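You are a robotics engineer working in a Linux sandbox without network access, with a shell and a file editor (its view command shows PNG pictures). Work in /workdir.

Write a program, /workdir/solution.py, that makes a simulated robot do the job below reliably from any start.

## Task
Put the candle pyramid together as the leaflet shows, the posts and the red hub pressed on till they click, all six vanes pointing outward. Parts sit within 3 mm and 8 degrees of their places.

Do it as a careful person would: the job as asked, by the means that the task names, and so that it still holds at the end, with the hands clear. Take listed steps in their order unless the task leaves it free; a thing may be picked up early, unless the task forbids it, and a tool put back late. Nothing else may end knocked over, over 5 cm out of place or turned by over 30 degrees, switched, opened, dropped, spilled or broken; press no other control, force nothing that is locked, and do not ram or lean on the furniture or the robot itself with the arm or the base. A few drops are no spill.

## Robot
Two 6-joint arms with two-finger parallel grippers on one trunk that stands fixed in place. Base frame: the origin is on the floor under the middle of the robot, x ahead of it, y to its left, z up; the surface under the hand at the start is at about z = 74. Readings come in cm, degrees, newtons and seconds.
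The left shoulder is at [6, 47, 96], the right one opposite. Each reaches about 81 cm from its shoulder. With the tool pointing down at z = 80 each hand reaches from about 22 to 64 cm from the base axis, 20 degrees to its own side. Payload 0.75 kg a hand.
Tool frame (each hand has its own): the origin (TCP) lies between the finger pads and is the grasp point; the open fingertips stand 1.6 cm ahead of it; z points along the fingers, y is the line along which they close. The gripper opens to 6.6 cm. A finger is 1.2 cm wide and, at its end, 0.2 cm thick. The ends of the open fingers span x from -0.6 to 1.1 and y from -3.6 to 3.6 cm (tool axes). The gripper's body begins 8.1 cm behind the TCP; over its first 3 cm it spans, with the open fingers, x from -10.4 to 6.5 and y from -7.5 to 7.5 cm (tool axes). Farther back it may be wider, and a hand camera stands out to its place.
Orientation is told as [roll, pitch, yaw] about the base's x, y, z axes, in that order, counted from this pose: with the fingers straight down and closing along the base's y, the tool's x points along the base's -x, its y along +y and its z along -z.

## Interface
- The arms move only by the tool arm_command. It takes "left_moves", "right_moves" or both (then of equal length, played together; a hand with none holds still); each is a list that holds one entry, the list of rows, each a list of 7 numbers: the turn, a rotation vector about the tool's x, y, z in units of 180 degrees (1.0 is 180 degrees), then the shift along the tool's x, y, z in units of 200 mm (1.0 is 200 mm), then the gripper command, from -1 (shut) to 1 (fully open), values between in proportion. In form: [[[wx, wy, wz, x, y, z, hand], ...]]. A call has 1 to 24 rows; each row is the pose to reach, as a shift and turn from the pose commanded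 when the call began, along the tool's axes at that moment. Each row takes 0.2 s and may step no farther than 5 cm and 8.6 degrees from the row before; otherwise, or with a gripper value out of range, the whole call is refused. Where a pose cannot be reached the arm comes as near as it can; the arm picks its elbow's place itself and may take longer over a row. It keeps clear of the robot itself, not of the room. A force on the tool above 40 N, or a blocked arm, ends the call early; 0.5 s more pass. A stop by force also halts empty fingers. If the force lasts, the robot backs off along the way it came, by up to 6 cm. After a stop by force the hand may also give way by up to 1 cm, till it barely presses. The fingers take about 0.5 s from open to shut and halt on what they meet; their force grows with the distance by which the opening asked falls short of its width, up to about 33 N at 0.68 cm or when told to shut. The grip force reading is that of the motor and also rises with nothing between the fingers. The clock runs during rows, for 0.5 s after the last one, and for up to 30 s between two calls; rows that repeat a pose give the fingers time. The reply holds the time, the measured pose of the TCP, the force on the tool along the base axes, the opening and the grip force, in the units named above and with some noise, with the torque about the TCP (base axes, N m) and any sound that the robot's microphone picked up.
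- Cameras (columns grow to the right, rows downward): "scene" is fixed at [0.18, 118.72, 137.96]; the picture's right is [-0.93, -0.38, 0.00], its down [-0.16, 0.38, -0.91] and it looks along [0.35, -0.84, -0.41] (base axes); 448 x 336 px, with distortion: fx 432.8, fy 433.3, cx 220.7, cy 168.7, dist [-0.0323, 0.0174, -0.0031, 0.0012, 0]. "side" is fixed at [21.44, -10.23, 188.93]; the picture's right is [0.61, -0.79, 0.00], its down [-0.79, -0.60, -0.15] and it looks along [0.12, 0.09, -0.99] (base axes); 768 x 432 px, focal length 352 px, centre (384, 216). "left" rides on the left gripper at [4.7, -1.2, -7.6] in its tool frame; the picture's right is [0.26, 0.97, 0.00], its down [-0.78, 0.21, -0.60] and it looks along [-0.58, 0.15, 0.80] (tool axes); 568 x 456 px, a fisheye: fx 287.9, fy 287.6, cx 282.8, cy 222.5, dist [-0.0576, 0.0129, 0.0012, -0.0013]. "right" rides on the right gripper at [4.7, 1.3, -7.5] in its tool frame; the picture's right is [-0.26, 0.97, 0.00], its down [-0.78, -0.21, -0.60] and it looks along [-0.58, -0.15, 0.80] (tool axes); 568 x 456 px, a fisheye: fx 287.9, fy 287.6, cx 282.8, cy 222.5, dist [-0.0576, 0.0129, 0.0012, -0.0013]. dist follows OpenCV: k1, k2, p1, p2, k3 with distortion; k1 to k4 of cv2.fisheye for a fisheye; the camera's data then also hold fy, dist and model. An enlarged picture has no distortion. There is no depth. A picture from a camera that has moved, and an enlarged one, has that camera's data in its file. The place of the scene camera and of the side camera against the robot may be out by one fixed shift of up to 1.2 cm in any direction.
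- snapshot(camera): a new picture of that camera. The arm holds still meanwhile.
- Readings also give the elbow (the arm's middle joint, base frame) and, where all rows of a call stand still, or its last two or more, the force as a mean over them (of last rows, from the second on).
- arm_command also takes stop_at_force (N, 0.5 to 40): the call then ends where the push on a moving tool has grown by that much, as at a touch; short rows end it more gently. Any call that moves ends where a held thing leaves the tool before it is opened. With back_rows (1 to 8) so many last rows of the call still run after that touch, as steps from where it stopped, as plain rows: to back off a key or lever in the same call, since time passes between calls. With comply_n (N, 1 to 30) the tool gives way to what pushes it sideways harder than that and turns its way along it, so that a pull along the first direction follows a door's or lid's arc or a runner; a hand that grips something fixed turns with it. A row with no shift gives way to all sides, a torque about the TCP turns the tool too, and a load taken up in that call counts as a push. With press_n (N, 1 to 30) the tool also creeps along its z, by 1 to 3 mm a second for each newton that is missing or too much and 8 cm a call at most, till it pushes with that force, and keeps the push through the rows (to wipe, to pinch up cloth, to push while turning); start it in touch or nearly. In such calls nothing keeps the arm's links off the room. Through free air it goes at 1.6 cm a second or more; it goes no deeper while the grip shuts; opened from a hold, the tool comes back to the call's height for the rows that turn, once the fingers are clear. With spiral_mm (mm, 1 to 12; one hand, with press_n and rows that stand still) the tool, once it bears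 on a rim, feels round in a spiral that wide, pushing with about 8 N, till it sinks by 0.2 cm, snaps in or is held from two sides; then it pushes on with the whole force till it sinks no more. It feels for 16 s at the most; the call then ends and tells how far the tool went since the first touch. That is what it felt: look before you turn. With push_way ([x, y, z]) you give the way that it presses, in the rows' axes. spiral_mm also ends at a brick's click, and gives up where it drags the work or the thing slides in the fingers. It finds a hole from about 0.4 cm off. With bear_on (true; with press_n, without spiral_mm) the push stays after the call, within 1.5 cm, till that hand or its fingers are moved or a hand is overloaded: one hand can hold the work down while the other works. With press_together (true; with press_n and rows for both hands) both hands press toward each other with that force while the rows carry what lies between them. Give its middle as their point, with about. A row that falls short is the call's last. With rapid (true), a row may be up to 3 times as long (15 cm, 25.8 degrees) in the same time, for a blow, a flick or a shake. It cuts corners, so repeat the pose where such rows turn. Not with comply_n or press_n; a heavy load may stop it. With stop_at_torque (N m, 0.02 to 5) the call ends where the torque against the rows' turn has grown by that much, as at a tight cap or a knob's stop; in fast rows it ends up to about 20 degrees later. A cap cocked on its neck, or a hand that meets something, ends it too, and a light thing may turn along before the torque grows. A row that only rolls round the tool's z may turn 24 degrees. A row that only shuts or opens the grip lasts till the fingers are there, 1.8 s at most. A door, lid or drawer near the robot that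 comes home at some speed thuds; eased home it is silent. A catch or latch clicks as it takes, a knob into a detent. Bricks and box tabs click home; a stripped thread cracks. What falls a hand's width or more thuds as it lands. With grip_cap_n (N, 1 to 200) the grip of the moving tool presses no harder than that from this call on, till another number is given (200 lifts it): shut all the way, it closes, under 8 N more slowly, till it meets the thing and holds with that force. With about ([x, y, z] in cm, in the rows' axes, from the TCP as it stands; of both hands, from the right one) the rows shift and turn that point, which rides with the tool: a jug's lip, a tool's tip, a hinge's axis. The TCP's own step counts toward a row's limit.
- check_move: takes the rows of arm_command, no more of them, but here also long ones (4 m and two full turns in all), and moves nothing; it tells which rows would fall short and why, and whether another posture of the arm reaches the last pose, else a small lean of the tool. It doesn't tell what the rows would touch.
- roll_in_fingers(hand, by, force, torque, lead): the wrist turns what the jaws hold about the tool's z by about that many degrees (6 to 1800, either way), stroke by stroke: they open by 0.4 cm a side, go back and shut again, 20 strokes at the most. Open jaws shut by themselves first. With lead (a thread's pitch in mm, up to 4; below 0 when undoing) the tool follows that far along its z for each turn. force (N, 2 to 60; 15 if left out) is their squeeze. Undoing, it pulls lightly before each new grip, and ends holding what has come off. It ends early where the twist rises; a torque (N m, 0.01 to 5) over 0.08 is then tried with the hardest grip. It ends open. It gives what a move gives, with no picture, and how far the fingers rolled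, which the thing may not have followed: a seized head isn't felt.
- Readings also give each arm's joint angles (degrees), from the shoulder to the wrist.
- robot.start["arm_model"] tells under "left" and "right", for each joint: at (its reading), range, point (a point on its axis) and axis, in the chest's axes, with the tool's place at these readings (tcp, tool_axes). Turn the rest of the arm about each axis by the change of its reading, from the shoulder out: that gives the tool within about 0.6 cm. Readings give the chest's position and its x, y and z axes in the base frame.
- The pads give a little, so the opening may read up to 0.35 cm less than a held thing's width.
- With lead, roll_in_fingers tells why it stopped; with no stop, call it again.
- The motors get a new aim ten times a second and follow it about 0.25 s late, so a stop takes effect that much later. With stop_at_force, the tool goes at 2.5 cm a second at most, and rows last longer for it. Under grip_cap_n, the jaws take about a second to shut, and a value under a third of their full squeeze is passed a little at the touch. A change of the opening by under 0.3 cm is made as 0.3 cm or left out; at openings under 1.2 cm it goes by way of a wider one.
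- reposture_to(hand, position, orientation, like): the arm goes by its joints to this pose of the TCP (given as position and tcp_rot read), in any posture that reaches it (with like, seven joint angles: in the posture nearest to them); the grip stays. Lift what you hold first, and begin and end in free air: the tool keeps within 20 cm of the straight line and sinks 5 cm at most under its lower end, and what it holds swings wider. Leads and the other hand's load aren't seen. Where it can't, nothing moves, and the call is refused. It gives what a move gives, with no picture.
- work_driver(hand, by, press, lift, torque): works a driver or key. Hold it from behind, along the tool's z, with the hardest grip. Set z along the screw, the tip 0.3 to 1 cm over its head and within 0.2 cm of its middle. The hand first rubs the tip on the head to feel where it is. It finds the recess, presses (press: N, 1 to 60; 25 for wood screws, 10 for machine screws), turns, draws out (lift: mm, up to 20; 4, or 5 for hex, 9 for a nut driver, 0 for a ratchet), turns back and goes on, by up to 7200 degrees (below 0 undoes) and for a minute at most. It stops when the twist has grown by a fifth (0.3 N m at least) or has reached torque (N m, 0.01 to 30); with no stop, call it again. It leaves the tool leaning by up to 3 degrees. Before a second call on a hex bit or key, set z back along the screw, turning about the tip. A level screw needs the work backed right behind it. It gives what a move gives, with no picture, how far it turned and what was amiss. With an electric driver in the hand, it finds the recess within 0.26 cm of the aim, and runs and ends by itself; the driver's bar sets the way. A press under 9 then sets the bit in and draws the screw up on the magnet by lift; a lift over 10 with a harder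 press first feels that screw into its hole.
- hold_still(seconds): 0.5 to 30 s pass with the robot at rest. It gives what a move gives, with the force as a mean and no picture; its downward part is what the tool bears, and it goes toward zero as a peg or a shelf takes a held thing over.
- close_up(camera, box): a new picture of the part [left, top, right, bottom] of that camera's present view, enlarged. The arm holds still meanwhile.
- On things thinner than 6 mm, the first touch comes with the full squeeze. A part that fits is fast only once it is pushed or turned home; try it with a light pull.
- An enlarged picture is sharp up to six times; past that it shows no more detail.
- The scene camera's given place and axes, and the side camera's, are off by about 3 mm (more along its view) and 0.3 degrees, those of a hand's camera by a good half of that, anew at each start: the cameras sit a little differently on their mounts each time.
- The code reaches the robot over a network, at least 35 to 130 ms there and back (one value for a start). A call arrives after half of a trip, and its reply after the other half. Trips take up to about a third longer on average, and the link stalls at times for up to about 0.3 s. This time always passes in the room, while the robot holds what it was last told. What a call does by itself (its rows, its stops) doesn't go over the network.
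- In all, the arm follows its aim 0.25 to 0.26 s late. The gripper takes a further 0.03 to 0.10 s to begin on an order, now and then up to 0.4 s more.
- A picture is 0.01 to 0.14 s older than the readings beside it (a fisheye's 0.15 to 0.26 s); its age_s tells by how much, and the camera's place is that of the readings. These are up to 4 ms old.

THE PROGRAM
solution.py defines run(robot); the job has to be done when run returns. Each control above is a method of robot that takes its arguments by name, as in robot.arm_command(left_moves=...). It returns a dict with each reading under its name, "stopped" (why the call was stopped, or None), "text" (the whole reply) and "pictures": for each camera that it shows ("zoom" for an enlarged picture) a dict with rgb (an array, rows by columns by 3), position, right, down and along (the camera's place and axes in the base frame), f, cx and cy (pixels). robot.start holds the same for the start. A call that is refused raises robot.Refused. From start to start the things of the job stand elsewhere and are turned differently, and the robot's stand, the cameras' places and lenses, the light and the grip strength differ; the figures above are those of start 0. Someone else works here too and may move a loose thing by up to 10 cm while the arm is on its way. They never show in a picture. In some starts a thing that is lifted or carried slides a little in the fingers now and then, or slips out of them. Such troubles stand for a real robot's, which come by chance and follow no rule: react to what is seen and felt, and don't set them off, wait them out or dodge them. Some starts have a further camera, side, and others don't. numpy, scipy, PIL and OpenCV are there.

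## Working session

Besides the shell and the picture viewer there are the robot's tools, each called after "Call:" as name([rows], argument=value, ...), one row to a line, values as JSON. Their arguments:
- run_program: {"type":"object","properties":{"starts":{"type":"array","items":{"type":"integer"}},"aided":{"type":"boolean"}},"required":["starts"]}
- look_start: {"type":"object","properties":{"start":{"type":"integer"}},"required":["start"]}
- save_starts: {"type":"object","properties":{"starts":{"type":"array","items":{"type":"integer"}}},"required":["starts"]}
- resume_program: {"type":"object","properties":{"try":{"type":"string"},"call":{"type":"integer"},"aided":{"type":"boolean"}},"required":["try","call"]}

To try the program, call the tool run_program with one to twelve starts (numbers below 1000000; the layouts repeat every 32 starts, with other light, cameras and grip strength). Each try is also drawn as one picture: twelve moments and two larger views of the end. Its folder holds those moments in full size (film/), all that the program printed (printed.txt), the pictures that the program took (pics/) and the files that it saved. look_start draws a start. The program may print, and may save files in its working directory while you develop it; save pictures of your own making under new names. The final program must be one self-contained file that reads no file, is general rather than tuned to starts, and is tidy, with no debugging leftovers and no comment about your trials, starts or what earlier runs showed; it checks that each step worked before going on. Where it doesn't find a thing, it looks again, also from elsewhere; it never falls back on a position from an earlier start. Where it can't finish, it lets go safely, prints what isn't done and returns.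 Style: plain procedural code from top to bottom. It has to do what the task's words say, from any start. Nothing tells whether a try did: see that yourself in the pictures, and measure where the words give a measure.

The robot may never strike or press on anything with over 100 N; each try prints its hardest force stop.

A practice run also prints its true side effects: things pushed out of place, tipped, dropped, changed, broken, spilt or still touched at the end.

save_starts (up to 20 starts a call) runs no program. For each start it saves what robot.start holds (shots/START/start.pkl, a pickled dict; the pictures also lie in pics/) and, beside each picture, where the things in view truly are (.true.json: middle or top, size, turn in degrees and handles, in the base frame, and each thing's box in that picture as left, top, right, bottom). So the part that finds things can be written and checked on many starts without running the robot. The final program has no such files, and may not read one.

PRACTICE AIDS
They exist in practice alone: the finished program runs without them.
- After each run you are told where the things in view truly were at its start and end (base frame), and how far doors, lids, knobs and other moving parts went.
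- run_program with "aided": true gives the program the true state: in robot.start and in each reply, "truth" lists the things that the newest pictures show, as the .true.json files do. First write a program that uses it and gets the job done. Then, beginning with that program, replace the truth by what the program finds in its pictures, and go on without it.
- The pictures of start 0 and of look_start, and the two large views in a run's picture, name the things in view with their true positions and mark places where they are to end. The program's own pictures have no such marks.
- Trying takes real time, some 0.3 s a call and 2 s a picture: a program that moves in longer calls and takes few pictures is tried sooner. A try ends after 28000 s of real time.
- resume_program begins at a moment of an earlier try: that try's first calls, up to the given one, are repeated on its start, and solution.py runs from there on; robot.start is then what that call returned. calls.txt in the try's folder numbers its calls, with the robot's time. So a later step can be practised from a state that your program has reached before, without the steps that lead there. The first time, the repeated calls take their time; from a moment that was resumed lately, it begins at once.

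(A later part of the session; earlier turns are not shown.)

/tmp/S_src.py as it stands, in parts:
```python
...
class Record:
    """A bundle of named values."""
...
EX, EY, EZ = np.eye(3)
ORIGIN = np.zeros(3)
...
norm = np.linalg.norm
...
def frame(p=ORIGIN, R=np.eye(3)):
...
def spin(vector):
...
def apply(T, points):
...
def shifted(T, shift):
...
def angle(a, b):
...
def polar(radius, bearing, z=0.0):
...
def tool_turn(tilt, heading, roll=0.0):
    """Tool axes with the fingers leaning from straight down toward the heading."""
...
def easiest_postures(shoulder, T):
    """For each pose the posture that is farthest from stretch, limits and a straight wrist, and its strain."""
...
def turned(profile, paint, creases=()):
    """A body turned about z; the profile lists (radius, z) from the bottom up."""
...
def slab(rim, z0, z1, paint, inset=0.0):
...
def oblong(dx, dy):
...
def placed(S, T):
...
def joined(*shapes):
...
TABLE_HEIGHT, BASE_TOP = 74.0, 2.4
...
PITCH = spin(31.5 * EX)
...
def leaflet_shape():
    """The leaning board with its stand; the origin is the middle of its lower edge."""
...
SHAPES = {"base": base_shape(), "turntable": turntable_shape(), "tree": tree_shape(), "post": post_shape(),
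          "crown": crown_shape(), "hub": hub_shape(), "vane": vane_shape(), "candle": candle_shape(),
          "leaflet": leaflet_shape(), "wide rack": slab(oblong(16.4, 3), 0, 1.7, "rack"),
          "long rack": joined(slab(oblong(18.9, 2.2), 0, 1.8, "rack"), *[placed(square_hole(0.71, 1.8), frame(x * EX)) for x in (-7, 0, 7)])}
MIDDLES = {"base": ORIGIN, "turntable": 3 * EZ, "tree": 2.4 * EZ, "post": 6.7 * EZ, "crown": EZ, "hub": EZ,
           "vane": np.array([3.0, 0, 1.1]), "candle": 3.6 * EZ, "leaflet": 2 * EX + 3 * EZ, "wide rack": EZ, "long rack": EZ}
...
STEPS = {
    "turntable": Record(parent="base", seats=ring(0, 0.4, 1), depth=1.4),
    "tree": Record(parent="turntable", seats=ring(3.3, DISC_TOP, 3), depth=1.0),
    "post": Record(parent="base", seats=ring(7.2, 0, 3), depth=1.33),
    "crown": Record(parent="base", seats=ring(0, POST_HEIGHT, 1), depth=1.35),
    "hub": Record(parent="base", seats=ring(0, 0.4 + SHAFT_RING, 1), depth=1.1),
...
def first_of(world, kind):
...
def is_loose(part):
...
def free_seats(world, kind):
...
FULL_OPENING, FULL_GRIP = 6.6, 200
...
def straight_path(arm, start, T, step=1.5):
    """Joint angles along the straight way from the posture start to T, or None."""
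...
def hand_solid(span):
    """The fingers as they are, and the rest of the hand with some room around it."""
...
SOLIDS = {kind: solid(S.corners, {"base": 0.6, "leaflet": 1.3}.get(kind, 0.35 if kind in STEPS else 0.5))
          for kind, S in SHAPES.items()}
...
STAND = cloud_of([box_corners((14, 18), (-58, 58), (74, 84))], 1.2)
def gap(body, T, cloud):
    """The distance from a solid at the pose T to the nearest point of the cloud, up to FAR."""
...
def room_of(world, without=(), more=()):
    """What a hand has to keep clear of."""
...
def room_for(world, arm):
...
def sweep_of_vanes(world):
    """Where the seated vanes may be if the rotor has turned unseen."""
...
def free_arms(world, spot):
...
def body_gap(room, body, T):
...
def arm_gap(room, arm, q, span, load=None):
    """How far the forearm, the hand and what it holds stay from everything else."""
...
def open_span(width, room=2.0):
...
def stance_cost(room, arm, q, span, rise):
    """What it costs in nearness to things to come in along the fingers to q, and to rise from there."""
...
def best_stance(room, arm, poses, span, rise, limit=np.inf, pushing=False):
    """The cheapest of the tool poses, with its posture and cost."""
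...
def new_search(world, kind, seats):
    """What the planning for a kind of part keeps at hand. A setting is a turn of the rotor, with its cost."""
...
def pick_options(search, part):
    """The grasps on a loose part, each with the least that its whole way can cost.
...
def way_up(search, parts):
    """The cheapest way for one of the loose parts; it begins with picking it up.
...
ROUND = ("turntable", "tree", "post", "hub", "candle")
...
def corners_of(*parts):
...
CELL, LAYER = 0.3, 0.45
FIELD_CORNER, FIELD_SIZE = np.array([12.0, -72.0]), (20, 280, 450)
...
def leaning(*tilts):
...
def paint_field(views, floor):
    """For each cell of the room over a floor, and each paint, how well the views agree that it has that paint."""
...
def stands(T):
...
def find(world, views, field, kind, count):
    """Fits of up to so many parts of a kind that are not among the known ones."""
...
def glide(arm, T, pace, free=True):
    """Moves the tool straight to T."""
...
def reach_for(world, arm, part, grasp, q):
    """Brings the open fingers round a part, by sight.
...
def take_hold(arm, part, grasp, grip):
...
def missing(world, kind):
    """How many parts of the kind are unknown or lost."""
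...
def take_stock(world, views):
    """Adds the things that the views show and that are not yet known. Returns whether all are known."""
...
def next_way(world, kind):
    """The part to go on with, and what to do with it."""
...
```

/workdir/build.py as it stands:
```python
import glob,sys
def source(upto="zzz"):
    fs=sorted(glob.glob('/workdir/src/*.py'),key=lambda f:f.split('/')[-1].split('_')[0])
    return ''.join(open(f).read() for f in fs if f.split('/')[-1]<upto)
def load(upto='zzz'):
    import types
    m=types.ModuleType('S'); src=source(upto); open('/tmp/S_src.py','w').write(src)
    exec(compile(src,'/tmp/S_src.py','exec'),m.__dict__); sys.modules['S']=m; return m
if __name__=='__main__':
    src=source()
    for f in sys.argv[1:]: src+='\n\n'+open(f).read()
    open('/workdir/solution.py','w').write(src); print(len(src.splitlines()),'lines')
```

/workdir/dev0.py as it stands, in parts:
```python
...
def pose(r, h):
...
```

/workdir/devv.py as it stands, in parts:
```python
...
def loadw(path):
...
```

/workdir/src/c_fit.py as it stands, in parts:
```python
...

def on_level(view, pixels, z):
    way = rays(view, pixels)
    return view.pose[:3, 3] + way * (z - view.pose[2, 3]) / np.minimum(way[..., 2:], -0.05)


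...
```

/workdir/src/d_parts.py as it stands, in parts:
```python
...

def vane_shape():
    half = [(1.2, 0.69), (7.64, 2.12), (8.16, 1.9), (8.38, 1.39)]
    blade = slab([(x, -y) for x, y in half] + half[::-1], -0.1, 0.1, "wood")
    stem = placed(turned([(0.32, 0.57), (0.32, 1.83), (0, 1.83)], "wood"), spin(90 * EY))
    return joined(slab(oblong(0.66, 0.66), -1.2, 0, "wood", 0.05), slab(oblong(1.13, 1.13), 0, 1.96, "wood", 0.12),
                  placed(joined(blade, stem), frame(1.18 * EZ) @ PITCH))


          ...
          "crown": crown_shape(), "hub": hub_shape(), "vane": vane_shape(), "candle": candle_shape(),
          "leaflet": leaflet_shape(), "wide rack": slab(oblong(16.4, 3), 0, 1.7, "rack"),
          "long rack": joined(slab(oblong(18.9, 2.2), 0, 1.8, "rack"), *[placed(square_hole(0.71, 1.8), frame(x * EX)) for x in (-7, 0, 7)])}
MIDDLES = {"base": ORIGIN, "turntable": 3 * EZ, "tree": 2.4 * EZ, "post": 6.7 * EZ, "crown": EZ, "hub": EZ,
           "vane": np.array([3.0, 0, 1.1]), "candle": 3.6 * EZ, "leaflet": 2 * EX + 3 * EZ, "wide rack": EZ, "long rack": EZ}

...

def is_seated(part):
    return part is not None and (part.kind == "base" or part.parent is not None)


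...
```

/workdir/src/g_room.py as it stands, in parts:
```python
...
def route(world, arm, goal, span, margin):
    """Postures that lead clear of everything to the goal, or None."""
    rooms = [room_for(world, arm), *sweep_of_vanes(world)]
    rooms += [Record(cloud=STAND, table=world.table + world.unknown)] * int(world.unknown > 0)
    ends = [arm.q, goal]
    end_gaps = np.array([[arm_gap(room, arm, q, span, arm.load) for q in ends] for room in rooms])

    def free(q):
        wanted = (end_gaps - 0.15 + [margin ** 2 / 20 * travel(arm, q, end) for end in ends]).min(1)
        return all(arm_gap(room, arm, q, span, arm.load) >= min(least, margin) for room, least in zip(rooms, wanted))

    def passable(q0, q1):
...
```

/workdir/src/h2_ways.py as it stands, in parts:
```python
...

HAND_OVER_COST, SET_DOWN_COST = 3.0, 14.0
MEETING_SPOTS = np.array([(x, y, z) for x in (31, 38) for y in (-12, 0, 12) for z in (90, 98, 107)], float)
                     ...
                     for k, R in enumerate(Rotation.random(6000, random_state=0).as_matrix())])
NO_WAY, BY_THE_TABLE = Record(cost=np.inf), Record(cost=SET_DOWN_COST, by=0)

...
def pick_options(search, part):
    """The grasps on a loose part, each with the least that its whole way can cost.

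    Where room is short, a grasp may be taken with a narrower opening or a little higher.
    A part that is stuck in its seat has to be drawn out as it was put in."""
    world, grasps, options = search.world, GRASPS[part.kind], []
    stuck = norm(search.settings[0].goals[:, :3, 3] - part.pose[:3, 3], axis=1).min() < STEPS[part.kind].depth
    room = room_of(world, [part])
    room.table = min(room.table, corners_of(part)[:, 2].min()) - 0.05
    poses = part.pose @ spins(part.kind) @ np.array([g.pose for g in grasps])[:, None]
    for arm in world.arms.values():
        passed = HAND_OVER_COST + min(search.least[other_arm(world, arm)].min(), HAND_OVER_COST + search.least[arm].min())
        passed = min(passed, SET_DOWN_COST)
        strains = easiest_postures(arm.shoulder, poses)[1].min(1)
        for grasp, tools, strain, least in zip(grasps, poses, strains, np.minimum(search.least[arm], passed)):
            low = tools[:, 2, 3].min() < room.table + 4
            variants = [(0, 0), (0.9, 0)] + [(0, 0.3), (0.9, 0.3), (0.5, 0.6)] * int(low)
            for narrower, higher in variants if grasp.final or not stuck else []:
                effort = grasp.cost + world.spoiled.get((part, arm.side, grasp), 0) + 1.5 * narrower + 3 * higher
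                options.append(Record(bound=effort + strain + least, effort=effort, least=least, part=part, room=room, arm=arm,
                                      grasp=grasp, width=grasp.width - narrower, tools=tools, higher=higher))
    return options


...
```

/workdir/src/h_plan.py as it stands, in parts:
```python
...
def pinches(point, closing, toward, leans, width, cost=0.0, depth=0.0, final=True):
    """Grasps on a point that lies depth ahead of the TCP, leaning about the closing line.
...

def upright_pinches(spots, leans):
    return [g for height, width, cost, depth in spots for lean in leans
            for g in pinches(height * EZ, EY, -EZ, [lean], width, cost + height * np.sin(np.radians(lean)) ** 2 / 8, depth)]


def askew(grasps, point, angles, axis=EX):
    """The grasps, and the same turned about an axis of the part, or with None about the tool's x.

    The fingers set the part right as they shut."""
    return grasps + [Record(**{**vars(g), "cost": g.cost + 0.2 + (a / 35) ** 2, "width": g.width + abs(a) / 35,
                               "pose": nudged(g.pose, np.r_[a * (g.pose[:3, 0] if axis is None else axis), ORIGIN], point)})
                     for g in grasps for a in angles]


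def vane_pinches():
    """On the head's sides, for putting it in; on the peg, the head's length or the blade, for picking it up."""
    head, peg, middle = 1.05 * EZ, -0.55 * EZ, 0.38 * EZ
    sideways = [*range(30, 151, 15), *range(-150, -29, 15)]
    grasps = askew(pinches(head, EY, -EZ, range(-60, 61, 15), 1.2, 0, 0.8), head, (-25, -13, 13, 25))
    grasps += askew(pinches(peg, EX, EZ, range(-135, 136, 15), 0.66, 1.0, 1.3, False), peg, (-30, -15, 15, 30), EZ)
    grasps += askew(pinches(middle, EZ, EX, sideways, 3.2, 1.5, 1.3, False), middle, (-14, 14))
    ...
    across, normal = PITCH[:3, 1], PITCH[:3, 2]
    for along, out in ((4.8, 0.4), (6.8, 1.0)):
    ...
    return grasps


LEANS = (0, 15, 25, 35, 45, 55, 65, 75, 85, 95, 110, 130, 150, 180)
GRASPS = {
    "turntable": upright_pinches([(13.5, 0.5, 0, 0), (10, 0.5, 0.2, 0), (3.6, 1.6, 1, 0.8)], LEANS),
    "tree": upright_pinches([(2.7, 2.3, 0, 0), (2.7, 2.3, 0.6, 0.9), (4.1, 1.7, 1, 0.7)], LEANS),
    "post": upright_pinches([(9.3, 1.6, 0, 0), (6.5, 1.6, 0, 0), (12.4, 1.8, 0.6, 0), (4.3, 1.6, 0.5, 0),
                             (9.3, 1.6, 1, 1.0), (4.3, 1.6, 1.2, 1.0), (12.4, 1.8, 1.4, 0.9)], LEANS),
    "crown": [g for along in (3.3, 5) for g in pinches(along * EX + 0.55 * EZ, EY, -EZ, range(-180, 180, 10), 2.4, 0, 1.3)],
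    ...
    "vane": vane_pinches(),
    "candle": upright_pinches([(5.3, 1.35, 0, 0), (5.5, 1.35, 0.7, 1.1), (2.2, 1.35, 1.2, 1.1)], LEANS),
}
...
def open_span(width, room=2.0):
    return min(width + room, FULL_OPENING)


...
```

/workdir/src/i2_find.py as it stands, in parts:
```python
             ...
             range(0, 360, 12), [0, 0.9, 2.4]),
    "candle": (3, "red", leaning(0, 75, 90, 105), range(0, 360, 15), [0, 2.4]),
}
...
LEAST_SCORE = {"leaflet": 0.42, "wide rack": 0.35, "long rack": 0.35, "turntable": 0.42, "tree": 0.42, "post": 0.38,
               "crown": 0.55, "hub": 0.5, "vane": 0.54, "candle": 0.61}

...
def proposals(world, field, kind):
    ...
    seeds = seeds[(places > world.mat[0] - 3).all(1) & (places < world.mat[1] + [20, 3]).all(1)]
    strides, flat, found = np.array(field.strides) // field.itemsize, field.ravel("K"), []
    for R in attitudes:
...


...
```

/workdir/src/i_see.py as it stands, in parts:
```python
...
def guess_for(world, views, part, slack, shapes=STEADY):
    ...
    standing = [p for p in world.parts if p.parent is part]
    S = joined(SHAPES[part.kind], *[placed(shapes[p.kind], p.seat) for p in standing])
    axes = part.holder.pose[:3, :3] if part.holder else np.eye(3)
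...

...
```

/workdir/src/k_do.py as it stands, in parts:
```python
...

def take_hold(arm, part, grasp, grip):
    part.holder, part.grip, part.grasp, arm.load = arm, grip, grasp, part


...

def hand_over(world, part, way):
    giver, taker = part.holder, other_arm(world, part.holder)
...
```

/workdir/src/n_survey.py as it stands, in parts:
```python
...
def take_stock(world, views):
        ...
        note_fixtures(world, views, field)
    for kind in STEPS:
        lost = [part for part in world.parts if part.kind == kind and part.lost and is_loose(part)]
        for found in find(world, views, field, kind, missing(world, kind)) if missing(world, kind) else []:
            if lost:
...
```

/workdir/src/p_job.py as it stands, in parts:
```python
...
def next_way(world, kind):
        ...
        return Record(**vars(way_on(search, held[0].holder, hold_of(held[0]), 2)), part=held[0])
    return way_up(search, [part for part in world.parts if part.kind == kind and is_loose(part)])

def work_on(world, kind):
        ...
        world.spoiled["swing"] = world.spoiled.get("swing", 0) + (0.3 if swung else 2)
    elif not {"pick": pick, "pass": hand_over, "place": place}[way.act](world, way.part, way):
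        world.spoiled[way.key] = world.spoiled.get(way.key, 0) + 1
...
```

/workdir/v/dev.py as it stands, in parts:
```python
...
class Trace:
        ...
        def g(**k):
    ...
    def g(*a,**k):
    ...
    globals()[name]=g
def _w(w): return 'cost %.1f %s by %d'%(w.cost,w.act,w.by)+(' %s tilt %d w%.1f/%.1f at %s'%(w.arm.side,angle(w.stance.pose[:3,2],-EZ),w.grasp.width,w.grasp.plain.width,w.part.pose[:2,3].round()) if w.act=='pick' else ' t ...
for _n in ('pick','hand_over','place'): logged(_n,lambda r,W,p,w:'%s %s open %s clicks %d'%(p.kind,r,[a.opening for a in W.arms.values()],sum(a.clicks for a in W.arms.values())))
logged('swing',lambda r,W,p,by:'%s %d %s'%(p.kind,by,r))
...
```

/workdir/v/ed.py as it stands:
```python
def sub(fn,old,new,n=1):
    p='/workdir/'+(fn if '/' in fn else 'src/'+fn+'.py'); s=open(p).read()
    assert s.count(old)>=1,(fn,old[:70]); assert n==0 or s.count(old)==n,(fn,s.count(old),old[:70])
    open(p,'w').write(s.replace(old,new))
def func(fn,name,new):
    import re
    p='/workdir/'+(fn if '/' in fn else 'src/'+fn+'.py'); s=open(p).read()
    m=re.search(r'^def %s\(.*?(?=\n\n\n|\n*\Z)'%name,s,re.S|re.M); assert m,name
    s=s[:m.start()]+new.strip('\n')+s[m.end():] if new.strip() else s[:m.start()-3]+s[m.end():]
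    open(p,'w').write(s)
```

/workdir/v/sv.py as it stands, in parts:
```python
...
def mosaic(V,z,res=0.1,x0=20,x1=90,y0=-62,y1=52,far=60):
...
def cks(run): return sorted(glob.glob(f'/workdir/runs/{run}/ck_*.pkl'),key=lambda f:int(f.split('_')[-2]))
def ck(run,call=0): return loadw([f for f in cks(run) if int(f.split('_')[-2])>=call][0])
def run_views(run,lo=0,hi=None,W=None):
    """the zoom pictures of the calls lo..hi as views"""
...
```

View /workdir/v/a.png

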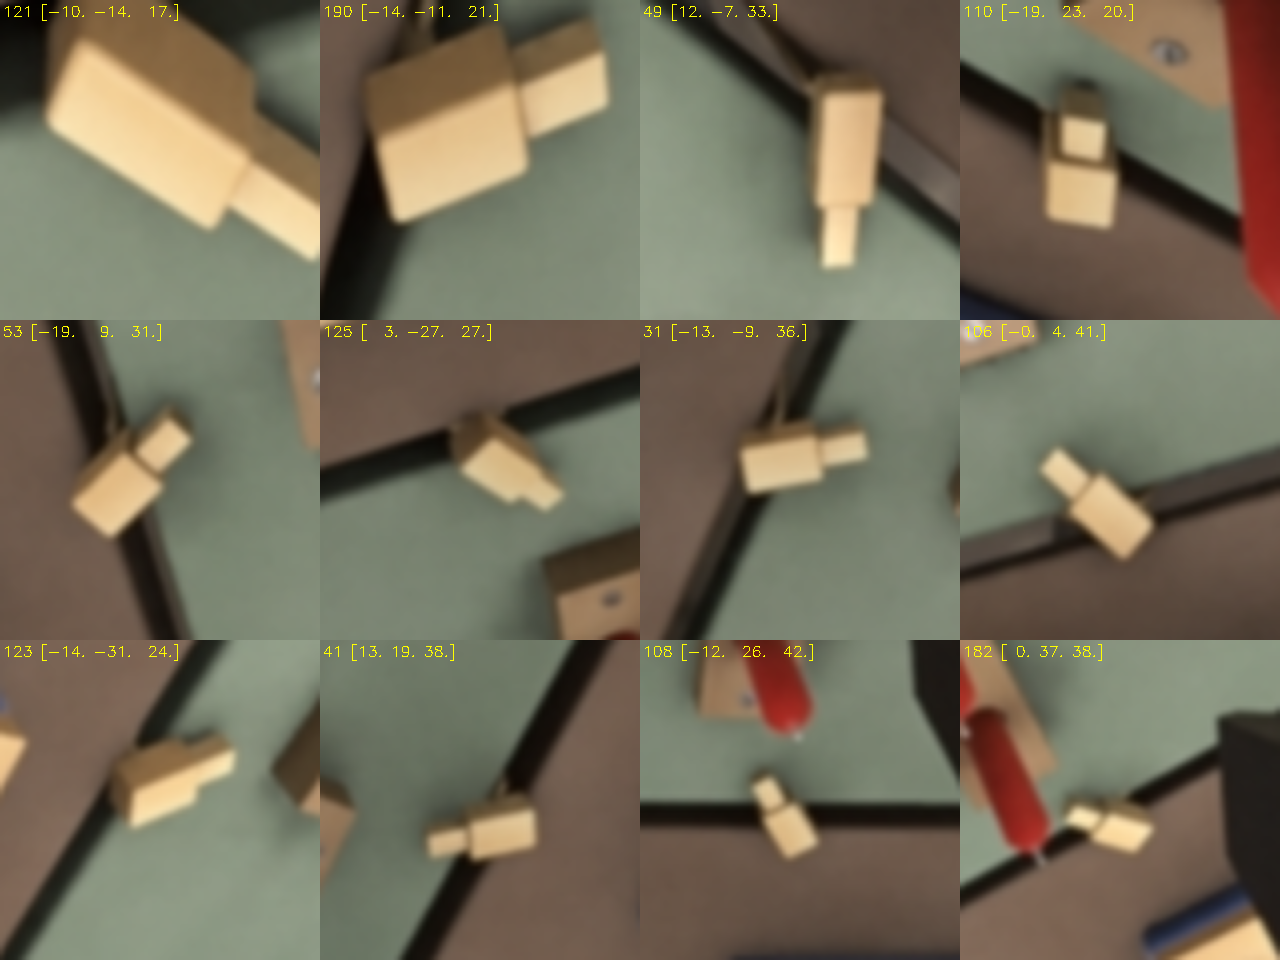

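```bash
cd /workdir; cat > /tmp/e.py <<'E'
from ed import *
sub('g_room','rooms = [room_for(world, arm), *sweep_of_vanes(world)]\n    rooms +=','rooms = [room_for(world, arm)] + sweep_of_vanes(world) * (margin > 1)\n    rooms +=')
func('c_fit','on_level','')
func('d_parts','vane_shape','''
def head_shape():
    """A vane without its blade."""
    return joined(slab(oblong(0.66, 0.66), -1.2, 0, "wood", 0.05), slab(oblong(1.13, 1.13), 0, 1.96, "wood", 0.12))


def vane_shape():
    half = [(1.2, 0.69), (7.64, 2.12), (8.16, 1.9), (8.38, 1.39)]
    blade = slab([(x, -y) for x, y in half] + half[::-1], -0.1, 0.1, "wood")
    stem = placed(turned([(0.32, 0.57), (0.32, 1.83), (0, 1.83)], "wood"), spin(90 * EY))
    return joined(head_shape(), placed(joined(blade, stem), frame(1.18 * EZ) @ PITCH))
''')
sub('d_parts','''          "leaflet": leaflet_shape(), "wide''','''          "vane head": head_shape(), "leaflet": leaflet_shape(), "wide''')
sub('d_parts','''"candle": 3.6 * EZ, "leaflet": 2 * EX + 3 * EZ, "wide rack": EZ, "long rack": EZ}''','''"candle": 3.6 * EZ, "vane head": 0.6 * EZ, "leaflet": 2 * EX + 3 * EZ,
           "wide rack": EZ, "long rack": EZ}''')
sub('d_parts','''def is_seated(part):''','''def hangs(part):
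    """Whether a vane's blade hangs down into the gap beside the mat."""
    return part.kind == "vane" and is_loose(part) and part.pose[2, 0] < -0.9 and part.pose[2, 3] < TABLE_HEIGHT + 3


def is_seated(part):''')
sub('i_see','S = joined(SHAPES[part.kind], *[','S = joined(SHAPES["vane head" if hangs(part) else part.kind], *[')
sub('i2_find','''    "candle": (3, "red"''','''    "vane head": (1, "wood", leaning(90), range(0, 360, 12), [0]),
    "candle": (3, "red"''')
sub('i2_find','"vane": 0.54, "candle"','"vane": 0.54, "vane head": 0.6, "candle"')
sub('i2_find','''    strides, flat, found =''','''    if kind == "vane head":
        seeds = seeds[abs(FIELD_CORNER[1] + CELL * seeds[:, 1:] - world.mat[:, 1]).min(1) < 2.5]
    strides, flat, found =''')
sub('n_survey','''    for kind in STEPS:
        lost =''','''    for kind, in_view in [*zip(STEPS, STEPS), ("vane", "vane head")]:
        lost =''')
sub('n_survey','find(world, views, field, kind, missing(world, kind))','find(world, views, field, in_view, missing(world, kind))')
sub('h2_ways','room.table = min(room.table, corners_of(part)[:, 2].min()) - 0.05','room.table = min(room.table, np.inf if hangs(part) else corners_of(part)[:, 2].min()) - 0.05')
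sub('k_do','''    take_hold(arm, part, grasp, grip)
    part.failures = 0
    glide(arm, shifted(arm.pose, 3.5 * EZ), 1.0, free=False)''','''    rise = 11 if hangs(part) else 3.5
    take_hold(arm, part, grasp, grip)
    part.failures = 0
    glide(arm, shifted(arm.pose, rise * EZ), 1.0, free=False)''')
E
./py /tmp/e.py; cat py; python3 build.py v/dev.py; cat > /tmp/a.py <<'E'
from sv import *
W,V=run_views('039_start23')
t=time.time(); V=V[:34]
print(take_stock(W,V),time.time()-t); p=W.parts[-1]; print(p.kind,p.pose.round(2),hangs(p))
f=paint_field(V,W.table); W.parts.pop(); print([(g.score,g.views,g.count,g.pose[:3,3]) for g in find(W,V,f,'vane head',3)]); W.parts.append(p)
W2=[w for w in map(loadw,cks('039_start23')) if is_seated(first_of(w,'hub'))][0]; W2.parts.append(p)
s=new_search(W2,'vane',free_seats(W2,'vane')); w=way_up(s,[p]); print(w.cost,w.arm.side,w.grasp.width,w.grasp.final,w.stance.pose.round(2),w.by)
E
./py /tmp/a.py; grep -n "next_way\|  :\|pick " runs/040_start53/log.txt | cut -c1-150 | (head -26; echo; tail -22)
```

```text
#!/bin/bash
cd /workdir; OMP_NUM_THREADS=1 OPENBLAS_NUM_THREADS=1 PYTHONPATH=$PYTHONPATH:/workdir:/workdir/v exec python3 "$@"
2679 lines
True 9.56347370147705
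vane [[ -0.     0.83   0.55  39.5 ]
 [ -0.     0.55  -0.83 -49.47]
 [ -1.    -0.     0.    74.57]
 [  0.     0.     0.     1.  ]] True
[(np.float64(0.63894315716284), 8, 561, array([ 39.5 , -49.47,  74.57]))]
10.172826579831089 right 3.2 False [[ -0.72  -0.55  -0.42  40.32]
 [ -0.48   0.83  -0.28 -49.38]
 [  0.5   -0.    -0.87  75.65]
 [  0.     0.     0.     1.  ]] 0
4:[145 253s]   : base [47.3 -2.6 76.3] [0. 0. 1.]
5:[145 253s]   : leaflet [ 69.7 -10.3  74.1] [ 0. -0.  1.]
6:[145 253s]   : wide rack [38.2 17.  73.8] [-0. -0.  1.]
7:[145 253s]   : wide rack [36.4 31.2 73.8] [0. 0. 1.]
8:[145 253s]   : wide rack [ 33.5 -36.6  73.9] [-0.  0.  1.]
9:[145 253s]   : long rack [ 52.1 -19.6  74. ] [-0. -0.  1.]
10:[145 253s]   : long rack [ 52.  -34.1  74.1] [-0. -0.  1.]
11:[145 253s]   : turntable [59.1 16.5 75.3] [-0.  0.  1.]
12:[145 253s]   : tree [47.5 17.5 74.8] [-0.01  0.    1.  ]
13:[145 253s]   : tree [44.  32.9 74.7] [-0.  0.  1.]
14:[145 253s]   : tree [32.1 -4.8 75. ] [-0.   -0.01  1.  ]
15:[145 253s]   : post [36.4 36.5 75.5] [ 0. -0.  1.]
16:[145 253s]   : post [36.4 25.5 75.6] [ 0.01 -0.    1.  ]
17:[145 253s]   : post [36.4 31.  75.5] [0.01 0.   1.  ]
18:[145 253s]   : crown [56.2 33.3 73.8] [0. 0. 1.]
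19:[145 253s]   : hub [ 35.3 -20.7  73.9] [-0.    0.01  1.  ]
20:[145 253s]   : vane [64.8 -5.7 74.5] [-0.96 -0.02  0.27]
21:[145 253s]   : vane [ 45.4 -37.2  75.2] [-0.22  0.52  0.83]
22:[145 253s]   : vane [ 40.2 -36.6  74.6] [ 0.89 -0.38  0.25]
23:[145 253s]   : vane [ 45.1 -19.6  75.8] [-0.02 -0.02  1.  ]
24:[145 253s]   : vane [ 53.3 -27.8  74.7] [-0.07  0.99  0.09]
25:[145 253s]   : vane [ 62.3 -40.5  74.8] [0.58 0.78 0.26]
26:[145 253s]   : candle [ 33.4 -42.5  74. ] [-0.01  0.01  1.  ]
27:[145 253s]   : candle [ 33.5 -36.9  74. ] [-0.  0.  1.]
28:[145 253s]   : candle [ 33.5 -31.4  73.9] [-0.01 -0.    1.  ]
30:[145 253s] next_way == turntable cost 0.6 pick by 0 left tilt 35 w0.5/0.5 at [59. 16.] (0s)
```

```bash
cd /workdir; sed -i 's/"vane head": 0.6, "candle"/"vane head": 0.5, "candle"/' src/i2_find.py; python3 build.py v/dev.py; grep -n "next_way\|pick \|swing" runs/040_start53/log.txt | cut -c1-150 | tail -22;  cat > /tmp/a.py <<'E'
from sv import *
Ws=list(map(loadw,cks('040_start53')))
def opts(W,p):
    s=new_search(W,'vane',free_seats(W,'vane')) if is_seated(first_of(W,'hub')) else S0
    s.world=W; out=[]
    for o in sorted(pick_options(s,p),key=lambda o:o.bound-o.least):
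        if not np.isfinite(o.bound): break
        st=best_stance(o.room,o.arm,frame(o.higher*EZ)@o.tools,open_span(o.width),3)
        if st.cost<np.inf: out.append((round(st.cost+o.effort,1),o.arm.side,o.grasp.plain.width,round(o.width,1),o.higher,round(angle(st.pose[:3,2],-EZ)),st.q.round()))
    for x in sorted(out,key=lambda x:x[0])[:6]: print(x)
    print(len(out))
W=[w for w in Ws if is_seated(first_of(w,'hub'))][0]; S0=new_search(W,'vane',free_seats(W,'vane'))
far=lambda W:max([p for p in W.parts if p.kind=='vane' and is_loose(p)],key=lambda p:p.pose[1,3])
print(far(W).pose.round(2)); opts(W,far(W))
for k in (0,1): print('bare',Ws[k].parts[0].pose[:3,0].round(2)); opts(Ws[k],far(Ws[k]))
print(far(Ws[-1]).pose.round(2)); 
W,V=run_views('040_start53'); cv2.imwrite('v/a.png',mosaic(V,74.3,0.08,20,85,-58,45))
E
./py /tmp/a.py
```

```text
2679 lines
310:[717 1222s] next_way == vane cost 4.4 pass by 0 w1.2 (0s)
317:[729 1249s] next_way == vane cost 0.8 place by 0 tilt 31 (0s)
324:[754 1289s] next_way == vane cost 19.9 pick by -120 right tilt 41 w1.9/1.1 at [65. -6.] (2s)
329:[765 1313s] swing hub -120 True (42s)
330:[765 1313s] next_way == vane cost 19.0 pick by -60 right tilt 41 w1.9/1.1 at [65. -6.] (2s)
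335:[774 1333s] swing hub -60 True (39s)
336:[774 1333s] next_way == vane cost 16.3 pick by 0 right tilt 41 w1.9/1.1 at [65. -6.] (1s)
341:[789 1359s] pick vane False open [2.49, 1.71] clicks 4 (32s)
355:[799 1389s] next_way == vane NO WAY (0s)
369:[807 1407s] next_way == vane NO WAY (0s)
380:[815 1424s] next_way == vane NO WAY (0s)
390:[823 1439s] next_way == vane NO WAY (0s)
405:[834 1460s] next_way == vane NO WAY (0s)
415:[845 1488s] next_way == vane NO WAY (0s)
430:[853 1507s] next_way == vane NO WAY (0s)
445:[862 1532s] next_way == vane NO WAY (0s)
460:[871 1557s] next_way == vane NO WAY (0s)
471:[880 1578s] next_way == vane NO WAY (0s)
486:[888 1596s] next_way == vane NO WAY (0s)
501:[896 1614s] next_way == vane NO WAY (0s)
511:[904 1635s] next_way == vane NO WAY (0s)
518:[916 1659s] next_way == vane NO WAY (0s)
[[-0.   -0.27 -0.96 64.82]
 [ 1.    0.07 -0.02 -5.69]
 [ 0.08 -0.96  0.27 74.54]
 [ 0.    0.    0.    1.  ]]
(np.float64(8.8), 'right', 1.13, 1.9, 0, 42, array([32., 64., 51., 24., 27.,  8.]))
(np.float64(8.9), 'right', 1.13, 1.9, 0.3, 42, array([32., 64., 51., 24., 27.,  9.]))
(np.float64(9.4), 'right', 1.13, 1.9, 0, 42, array([  32.,   64.,   51., -155.,  -26.,    8.]))
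(np.float64(9.5), 'right', 1.13, 1.0, 0, 42, array([32., 64., 51., 24., 27.,  8.]))
(np.float64(10.2), 'right', 1.13, 1.9, 0.3, 42, array([  32.,   63.,   51., -156.,  -27.,    8.]))
(np.float64(10.3), 'right', 1.13, 1.0, 0.3, 42, array([32., 64., 51., 24., 27.,  9.]))
10
bare [ 1.   -0.01  0.  ]Traceback (most recent call last):
  File "/tmp/a.py", line 15, in <module>
    for k in (0,1): print('bare',Ws[k].parts[0].pose[:3,0].round(2)); opts(Ws[k],far(Ws[k]))
                                                                      ~~~~^^^^^^^^^^^^^^^^^^
  File "/tmp/a.py", line 6, in opts
    for o in sorted(pick_options(s,p),key=lambda o:o.bound-o.least):
                    ~~~~~~~~~~~~^^^^^
  File "/tmp/S_src.py", line 1356, in pick_options
    passed = HAND_OVER_COST + min(search.least[other_arm(world, arm)].min(), HAND_OVER_COST + search.least[arm].min())
                                  ~~~~~~~~~~~~^^^^^^^^^^^^^^^^^^^^^^^
KeyError: <S.Record object at 0x7f9274e1f310>
```

```bash
cd /workdir; sed -i 's/    s.world=W; out=\[\]/    s.world=W; out=[]; s.least=dict(zip(W.arms.values(),s.least.values()))/' /tmp/a.py; ./py /tmp/a.py; sed -n 336,354p runs/040_start53/log.txt | cut -c1-150
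```

```text
[774 1333s] next_way == vane cost 16.3 pick by 0 right tilt 41 w1.9/1.1 at [65. -6.] (1s)
[780 1346s]   d174 fit vane r 0.87 n218 turn [-0.1 -0.9 -0.1] shift [ 0.01 -0.11  0.03] 0.0s
[782 1347s]   d175 fit vane r 0.86 n345 turn [ 0.1 -0.2 -0. ] shift [ 0.01  0.01 -0.01] 0.1s
[786 1353s]   settle [-17.   9. -25.] [-6. -5.  4.] -> [-15.   2. -24.] [4. 2. 0.]
[787 1355s]     shut 200 0.0 26.2
[789 1359s] pick vane False open [2.49, 1.71] clicks 4 (32s)
[797 1380s]   d176 fit base r 0.73 n876 turn [-0.3 -0.2  0.1] shift [ 0.09 -0.09  0.03] 0.3s
[797 1380s]   d177 fit tree r 0.04 n210 turn [-0.1  0.3 -0. ] shift [-0.13 -0.02 -0.02] 0.1s
[797 1380s]   d178 fit post r 0.72 n440 turn [-0.6 -0.  -0. ] shift [0.05 0.08 0.12] 0.2s
[797 1380s]   d179 fit crown r 0.78 n677 turn [-0.4 -0.2  0.1] shift [-0.09  0.11  0.04] 0.2s
[797 1380s]   d180 fit hub r 0.60 n971 turn [ 0.   0.9 -0.1] shift [-0.08  0.04  0.01] 2.9s
[797 1380s]   d181 fit vane r 0.65 n769 turn [-0.8  1.3 -2. ] shift [1.74 1.41 0.22] 0.4s
[797 1380s]   d182 fit vane r 0.71 n397 turn [ 1.9  2.  -0.3] shift [ 0.08 -0.03 -0.05] 0.2s
[797 1380s]   d183 fit vane r 0.77 n94 turn [-0.9  2.4  0.1] shift [ 0.1   0.01 -0.05] 0.1s
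[797 1380s]   d183 amiss NOT SEEN tree 
[799 1389s]   d184 amiss tree 0.73/405 0.76/97 [-3. 19.] h 3 lean 1.0
[799 1389s] sits_well tree True (12s)
[799 1389s] take_stock True views 4  (2s)
[799 1389s] look_for_lost parts 25 (50s)bash: 12852 Killed                     ./py /tmp/a.py
```

```bash
cd /workdir; free -g | head -2; sed -i 's/^W,V=run_views.*/W,V=run_views("040_start53"); cv2.imwrite("v\/a.png",mosaic(V,74.3,0.1,20,85,-58,45))/' /tmp/a.py; ./py -u /tmp/a.py
```

```text
               total        used        free      shared  buff/cache   available
Mem:               3           0           3           0           0           3
[[-0.   -0.27 -0.96 64.82]
 [ 1.    0.07 -0.02 -5.69]
 [ 0.08 -0.96  0.27 74.54]
 [ 0.    0.    0.    1.  ]]
(np.float64(8.8), 'right', 1.13, 1.9, 0, 42, array([32., 64., 51., 24., 27.,  8.]))
(np.float64(8.9), 'right', 1.13, 1.9, 0.3, 42, array([32., 64., 51., 24., 27.,  9.]))
(np.float64(9.4), 'right', 1.13, 1.9, 0, 42, array([  32.,   64.,   51., -155.,  -26.,    8.]))
(np.float64(9.5), 'right', 1.13, 1.0, 0, 42, array([32., 64., 51., 24., 27.,  8.]))
(np.float64(10.2), 'right', 1.13, 1.9, 0.3, 42, array([  32.,   63.,   51., -156.,  -27.,    8.]))
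(np.float64(10.3), 'right', 1.13, 1.0, 0.3, 42, array([32., 64., 51., 24., 27.,  9.]))
10
bare [ 1.   -0.01  0.  ]
(np.float64(7.4), 'right', 1.13, 1.9, 0.3, 42, array([32., 64., 51., 24., 27.,  9.]))
(np.float64(7.5), 'right', 1.13, 1.9, 0, 42, array([32., 64., 51., 24., 27.,  8.]))
(np.float64(8.0), 'right', 1.13, 1.9, 0, 42, array([  32.,   64.,   51., -155.,  -26.,    8.]))
(np.float64(8.0), 'right', 1.13, 1.9, 0.3, 42, array([  32.,   63.,   51., -156.,  -27.,    8.]))
(np.float64(8.2), 'right', 1.13, 1.0, 0, 42, array([32., 64., 51., 24., 27.,  8.]))
(np.float64(8.5), 'right', 1.13, 1.0, 0.3, 42, array([32., 64., 51., 24., 27.,  9.]))
25
bare [ 1.   -0.01  0.  ]
(np.float64(7.4), 'right', 1.13, 1.9, 0.3, 42, array([32., 64., 51., 24., 27.,  9.]))
(np.float64(7.5), 'right', 1.13, 1.9, 0, 42, array([32., 64., 51., 24., 27.,  8.]))
(np.float64(8.0), 'right', 1.13, 1.9, 0, 42, array([  32.,   64.,   51., -155.,  -26.,    8.]))
(np.float64(8.0), 'right', 1.13, 1.9, 0.3, 42, array([  32.,   63.,   51., -156.,  -27.,    8.]))
(np.float64(8.2), 'right', 1.13, 1.0, 0, 42, array([32., 64., 51., 24., 27.,  8.]))
(np.float64(8.5), 'right', 1.13, 1.0, 0.3, 42, array([32., 64., 51., 24., 27.,  9.]))
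25
[[ 0.05 -0.25 -0.97 66.57]
 [ 1.    0.08  0.03 -4.07]
 [ 0.07 -0.97  0.25 74.67]
 [ 0.    0.    0.    1.  ]]
```

View /workdir/v/a.png

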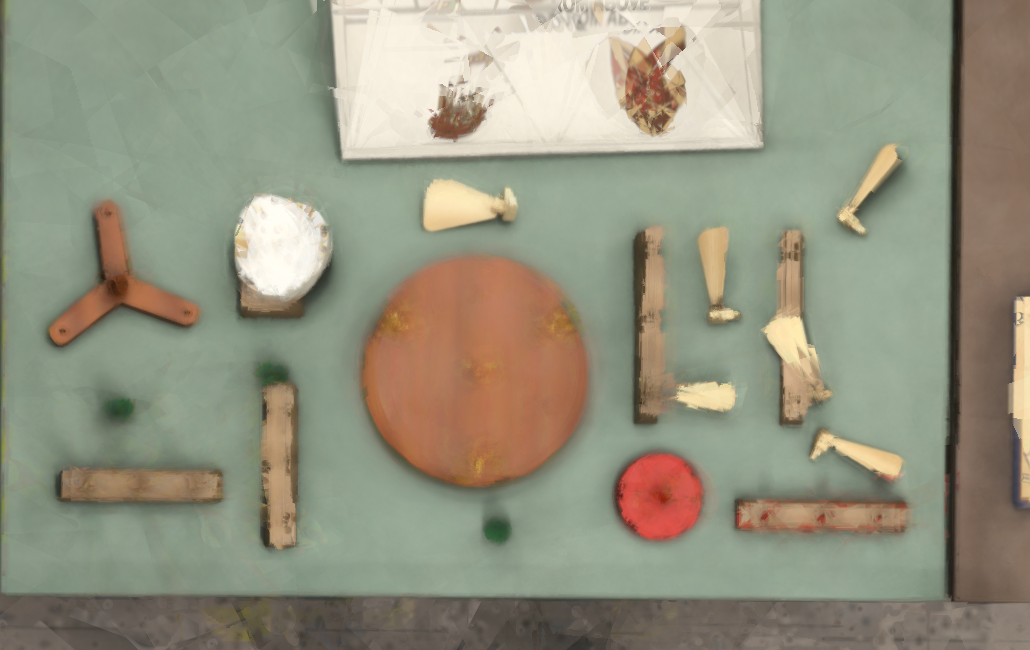

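```bash
cd /workdir; cat > /tmp/e.py <<'E'
from ed import *
s=open('/workdir/src/h_plan.py').read()
i=s.index('def upright_pinches'); j=s.index('def askew'); k=s.index('def vane_pinches')
s=s[:i]+s[j:k]+'''def upright_pinches(spots, leans, angles=()):
    """Grasps across a round part; from the side they may be askew by the angles, for when it lies."""
    grasps = []
    for height, width, cost, depth in spots:
        for lean in leans:
            plain = pinches(height * EZ, EY, -EZ, [lean], width, cost + height * np.sin(np.radians(lean)) ** 2 / 8, depth)
            grasps += askew(plain, height * EZ, angles if depth and 40 < lean < 140 else ())
    return grasps


'''+s[k:]
open('/workdir/src/h_plan.py','w').write(s)
sub('h_plan','LEANS = (0, 15, 25, 35, 45, 55, 65, 75, 85, 95, 110, 130, 150, 180)','LEANS, SKEWS = (0, 15, 25, 35, 45, 55, 65, 75, 85, 95, 110, 130, 150, 180), (-32, -17, 17, 32)')
sub('h_plan','(4.1, 1.7, 1, 0.7)], LEANS)','(4.1, 1.7, 1, 0.7)], LEANS, SKEWS)')
sub('h_plan','(12.4, 1.8, 1.4, 0.9)], LEANS)','(12.4, 1.8, 1.4, 0.9)], LEANS, SKEWS)')
sub('h_plan','(2.2, 1.35, 1.2, 1.1)], LEANS)','(2.2, 1.35, 1.2, 1.1)], LEANS, SKEWS)')
sub('h2_ways','''    world, grasps, options = search.world, GRASPS[part.kind], []
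''','''    world, options = search.world, []
    grasps = [g for g in GRASPS[part.kind] if g.plain is g or not (part.kind in ROUND and stands(part.pose))]
''')
sub('h2_ways','''        for grasp, tools, strain, least in zip(grasps, poses, strains, np.minimum(search.least[arm], passed)):
''','''        onward = dict(zip(GRASPS[part.kind], np.minimum(search.least[arm], passed)))
        for grasp, tools, strain, least in zip(grasps, poses, strains, map(onward.get, grasps)):
''')
open('/workdir/src/h2_ways.py','a').write('''

def way_nearer(world, part):
    """How the shut fingertips can drag a lying part toward a shoulder or into the open.

    At the limit of reach that is surer than a poor grasp; elsewhere it is the last resort."""
    body, room, best = SOLIDS[part.kind], room_of(world, [part]), NO_WAY
    spot, cloud = apply(part.pose, EZ if part.kind == "vane" else MIDDLES[part.kind]), apply(part.pose, body.cloud)
    spot[2] = cloud[norm((cloud - spot)[:, :2], axis=1) < 0.6, 2].max()
    tools, near = frame(spot) @ TOUCHES, cKDTree(room.cloud)
    shifts = [polar(length, bearing) for length in (4, 7) for bearing in range(0, 360, 15)]
    for arm in free_arms(world, spot):
        stance, reach = best_stance(room, arm, tools, 0, 3), norm((spot - arm.shoulder)[:2])
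        for shift in shifts if stance.cost < np.inf else []:
            left = norm((spot + shift - arm.shoulder)[:2])
            gain = max(reach, 58) - max(left, 58) + np.diff(np.minimum(near.query([spot, spot + shift])[0], 7))[0] / 2
            cost = (DRAG_COST if reach > 68 else 3 * DRAG_COST) + stance.cost / 3 - gain / 2 + world.spoiled.get((part, arm), 0)
            if gain > 1 and cost < best.cost and spot[0] + shift[0] > world.mat[0][0] + 5:
                path = straight_path(arm, stance.q, shifted(stance.pose, shift))
                if path and all(arm_gap(room, arm, q, 0) > 0.3 for q in path) and all(
                        gap(body, shifted(part.pose, share * shift), room.cloud) > 0.1 for share in (0.5, 1)):
                    best = Record(cost=cost, act="drag", key=(part, arm), by=0, part=part, arm=arm, stance=stance, shift=shift)
    return best
''')
sub('h2_ways','HAND_OVER_COST, SET_DOWN_COST = 3.0, 14.0','HAND_OVER_COST, SET_DOWN_COST, DRAG_COST = 3.0, 14.0, 14.0')
sub('h2_ways','''NO_WAY, BY_THE_TABLE =''','''TOUCHES = np.array([frame(ORIGIN, tool_turn(tilt, heading)) @ frame([-0.7, 0, -1.6])
                    for tilt in range(15, 51, 4) for heading in range(-180, 180, 8)])
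NO_WAY, BY_THE_TABLE =''')
sub('k_do','''def hand_over(''','''def drag(world, part, way):
    """Presses the shut fingertips lightly on a part and draws it along. Where it ends up has to be seen."""
    arm = way.arm
    if reach_for(world, arm, part, Record(width=-np.inf), way.stance.q) is not None:
        pressed = shifted(arm.pose, -0.8 * EZ)
        if not glide(arm, pressed, 0.5, free=False) and not glide(arm, shifted(pressed, way.shift), 0.5, free=False):
            part.pose = shifted(part.pose, way.shift)
        part.lost = True
        glide(arm, shifted(arm.pose, 3.5 * EZ), 1.0, free=False)
    return False


def hand_over(''')
sub('h_plan','return min(width + room, FULL_OPENING)','return min(max(width + room, 0), FULL_OPENING)')
sub('p_job','''    return way_up(search, [part for part in world.parts if part.kind == kind and is_loose(part)])''','''    loose = [part for part in world.parts if part.kind == kind and is_loose(part)]
    ways = [way_up(search, loose)]
    ways += [way_nearer(world, part) for part in loose if ways[0].cost > DRAG_COST and not stands(part.pose)]
    return min(ways, key=lambda way: way.cost)''')
sub('p_job','{"pick": pick, "pass"','{"drag": drag, "pick": pick, "pass"')
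sub('v/dev.py',"if w.act=='place' else ' w%.1f'%w.grasp.width)","if w.act=='place' else ' %s %s'%(w.arm.side,w.shift) if w.act=='drag' else ' w%.1f'%w.grasp.width)")
sub('v/dev.py',"for _n in ('pick','hand_over','place')","for _n in ('drag','pick','hand_over','place')")
E
./py /tmp/e.py; python3 build.py v/dev.py; cat > /tmp/a.py <<'E'
from sv import *
print({k:len(g) for k,g in GRASPS.items()})
for run,call,kind in (('040_start53',754,'vane'),('040_start53',800,'vane'),('040_start41',10000,'tree')):
    W=ck(run,call) if call<9999 else loadw(cks(run)[-2]); t=time.time()
    for p in W.parts: p.lost=False
    W.spoiled={}
    w=next_way(W,kind); print(run,call,w.cost,getattr(w,'act',0),getattr(w,'shift',0),time.time()-t)
    if w.cost<np.inf: print(w.part.pose.round(2),w.stance.q.round(),w.stance.cost,w.act=='pick' and (w.grasp.width,w.grasp.plain.width))
    for p in W.parts:
        if p.kind==kind and is_loose(p): w=way_nearer(W,p); print('  drag',p.pose[:3,3],w.cost,getattr(w,'shift',0))
E
./py -u /tmp/a.py
```

```text
2726 lines
{'turntable': 43, 'tree': 189, 'post': 317, 'crown': 112, 'hub': 28, 'vane': 812, 'candle': 200}
040_start53 754 12.24574578439692 drag [-3.5  -6.06  0.  ] 2.326559543609619
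[[-0.   -0.27 -0.96 64.82]
 [ 1.    0.07 -0.02 -5.69]
 [ 0.08 -0.96  0.27 74.54]
 [ 0.    0.    0.    1.  ]] [ 31.  64.  52.  40.  24. -52.] 3.7770956667806757 False
  drag [64.82 -5.69 74.54] 12.24574578439692 [-3.5  -6.06  0.  ]
040_start53 800 inf 0 0 0.10602617263793945
  drag [66.51 -4.13 74.7 ] inf 0
040_start41 10000 10.785412662826081 drag [-7.  0.  0.] 3.4589478969573975
[[-0.02  0.99  0.15 62.12]
 [ 0.11  0.15 -0.98 -5.9 ]
 [-0.99 -0.   -0.11 75.4 ]
 [ 0.    0.    0.    1.  ]] [ 36.  58.  58. -12.  25.  17.] 0.8037819103339503 False
  drag [62.12 -5.9  75.4 ] 10.785412662826081 [-7.  0.  0.]
```

```bash
cd /workdir; cat > /tmp/a.py <<'E'
from sv import *
W=loadw(cks('040_start41')[-2]); W.spoiled={}
for p in W.parts: p.lost=False
print(W.parts[0].pose[:3,3], cks('040_start41'))
s=new_search(W,'tree',free_seats(W,'tree')); w=way_up(s,[p for p in W.parts if p.kind=='tree' and is_loose(p)]); print(w.cost, w.cost<99 and (w.grasp.width,w.grasp.plain.width,w.stance.q,w.stance.cost))
W=ck('040_start53',800); p=[p for p in W.parts if p.kind=='vane' and is_loose(p)][0]; a=W.arms['right']; room=room_of(W,[p])
spot=apply(p.pose,EZ); spot[2]=75.45; T=frame(spot)@TOUCHES; q,st=easiest_postures(a.shoulder,T)
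for k in np.argsort(st)[:8]: print(st[k].round(1),q[k].round(),angle(T[k][:3,2],-EZ).round(),arm_gap(room,a,q[k],0),body_gap(Record(cloud=STAND,table=W.table),hand_solid(0),T[k]),stance_cost(room,a,q[k],0,3))
E
./py -u /tmp/a.py; grep -n "next_way" runs/040_start41/log.txt | head -20 | cut -c1-140
```

```text
[44.94  2.59 76.47] ['/workdir/runs/040_start41/ck_73_119.8.pkl', '/workdir/runs/040_start41/ck_83_166.3.pkl', '/workdir/runs/040_start41/ck_102_190.1.pkl', '/workdir/runs/040_start41/ck_112_212.6.pkl', '/workdir/runs/040_start41/ck_135_240.4.pkl', '/workdir/runs/040_start41/ck_145_256.3.pkl', '/workdir/runs/040_start41/ck_169_292.5.pkl', '/workdir/runs/040_start41/ck_177_312.4.pkl', '/workdir/runs/040_start41/ck_179_315.7.pkl', '/workdir/runs/040_start41/ck_195_337.1.pkl', '/workdir/runs/040_start41/ck_206_355.9.pkl', '/workdir/runs/040_start41/ck_223_384.1.pkl', '/workdir/runs/040_start41/ck_231_398.2.pkl', '/workdir/runs/040_start41/ck_239_414.2.pkl', '/workdir/runs/040_start41/ck_250_432.3.pkl', '/workdir/runs/040_start41/ck_260_449.3.pkl', '/workdir/runs/040_start41/ck_274_471.2.pkl', '/workdir/runs/040_start41/ck_284_486.1.pkl', '/workdir/runs/040_start41/ck_300_510.0.pkl', '/workdir/runs/040_start41/ck_308_526.1.pkl', '/workdir/runs/040_start41/ck_316_541.6.pkl', '/workdir/runs/040_start41/ck_329_560.3.pkl', '/workdir/runs/040_start41/ck_340_576.7.pkl', '/workdir/runs/040_start41/ck_351_595.2.pkl']
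inf False
8.9 [36. 68. 43.  1. 22. -1.] 47.0 -0.91700125 1.4254083508388646 inf
9.7 [ 38.  69.  41. -18.  24.  23.] 47.0 -1.2178634 1.4254083508388646 inf
9.8 [ 34.  69.  41.  19.  24. -24.] 47.0 0.119063854 1.4254083508388646 inf
inf [nan nan nan nan nan nan] 47.0 2.5 1.4254083508388646 inf
inf [nan nan nan nan nan nan] 47.0 2.5 1.4254083508388646 inf
inf [nan nan nan nan nan nan] 47.0 2.5 1.4254083508388646 inf
inf [nan nan nan nan nan nan] 47.0 2.5 1.4254083508388646 inf
inf [nan nan nan nan nan nan] 47.0 2.5 1.4254083508388646 inf
29:[73 120s] next_way == turntable cost 0.1 pick by 0 left tilt 15 w0.5/0.5 at [60. 23.] (0s)
36:[84 166s] next_way == turntable cost 0.0 place by 0 tilt 14 (0s)
43:[102 190s] next_way == tree cost 0.9 pick by 0 left tilt 64 w2.3/2.3 at [32. 26.] (3s)
50:[113 213s] next_way == tree cost 0.0 place by 0 tilt 66 (0s)
57:[135 240s] next_way == tree cost 1.8 pick by 0 left tilt 35 w1.7/1.7 at [63. 12.] (1s)
64:[146 256s] next_way == tree cost 0.6 place by 0 tilt 35 (0s)
71:[169 292s] next_way == tree cost 12.5 pick by 0 right tilt 55 w1.7/1.7 at [64. -1.] (0s)
78:[178 312s] next_way == tree cost 2.4 place by 0 tilt 55 (0s)
94:[195 337s] next_way == tree NO WAY (1s)
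105:[206 356s] next_way == tree NO WAY (2s)
117:[223 384s] next_way == tree NO WAY (1s)
128:[231 398s] next_way == tree NO WAY (5s)
139:[239 414s] next_way == tree NO WAY (2s)
148:[250 432s] next_way == tree NO WAY (1s)
159:[260 449s] next_way == tree NO WAY (1s)
166:[274 471s] next_way == tree NO WAY (1s)
175:[284 486s] next_way == tree NO WAY (1s)
183:[300 510s] next_way == tree NO WAY (1s)
192:[308 526s] next_way == tree NO WAY (1s)
199:[316 542s] next_way == tree NO WAY (2s)
```

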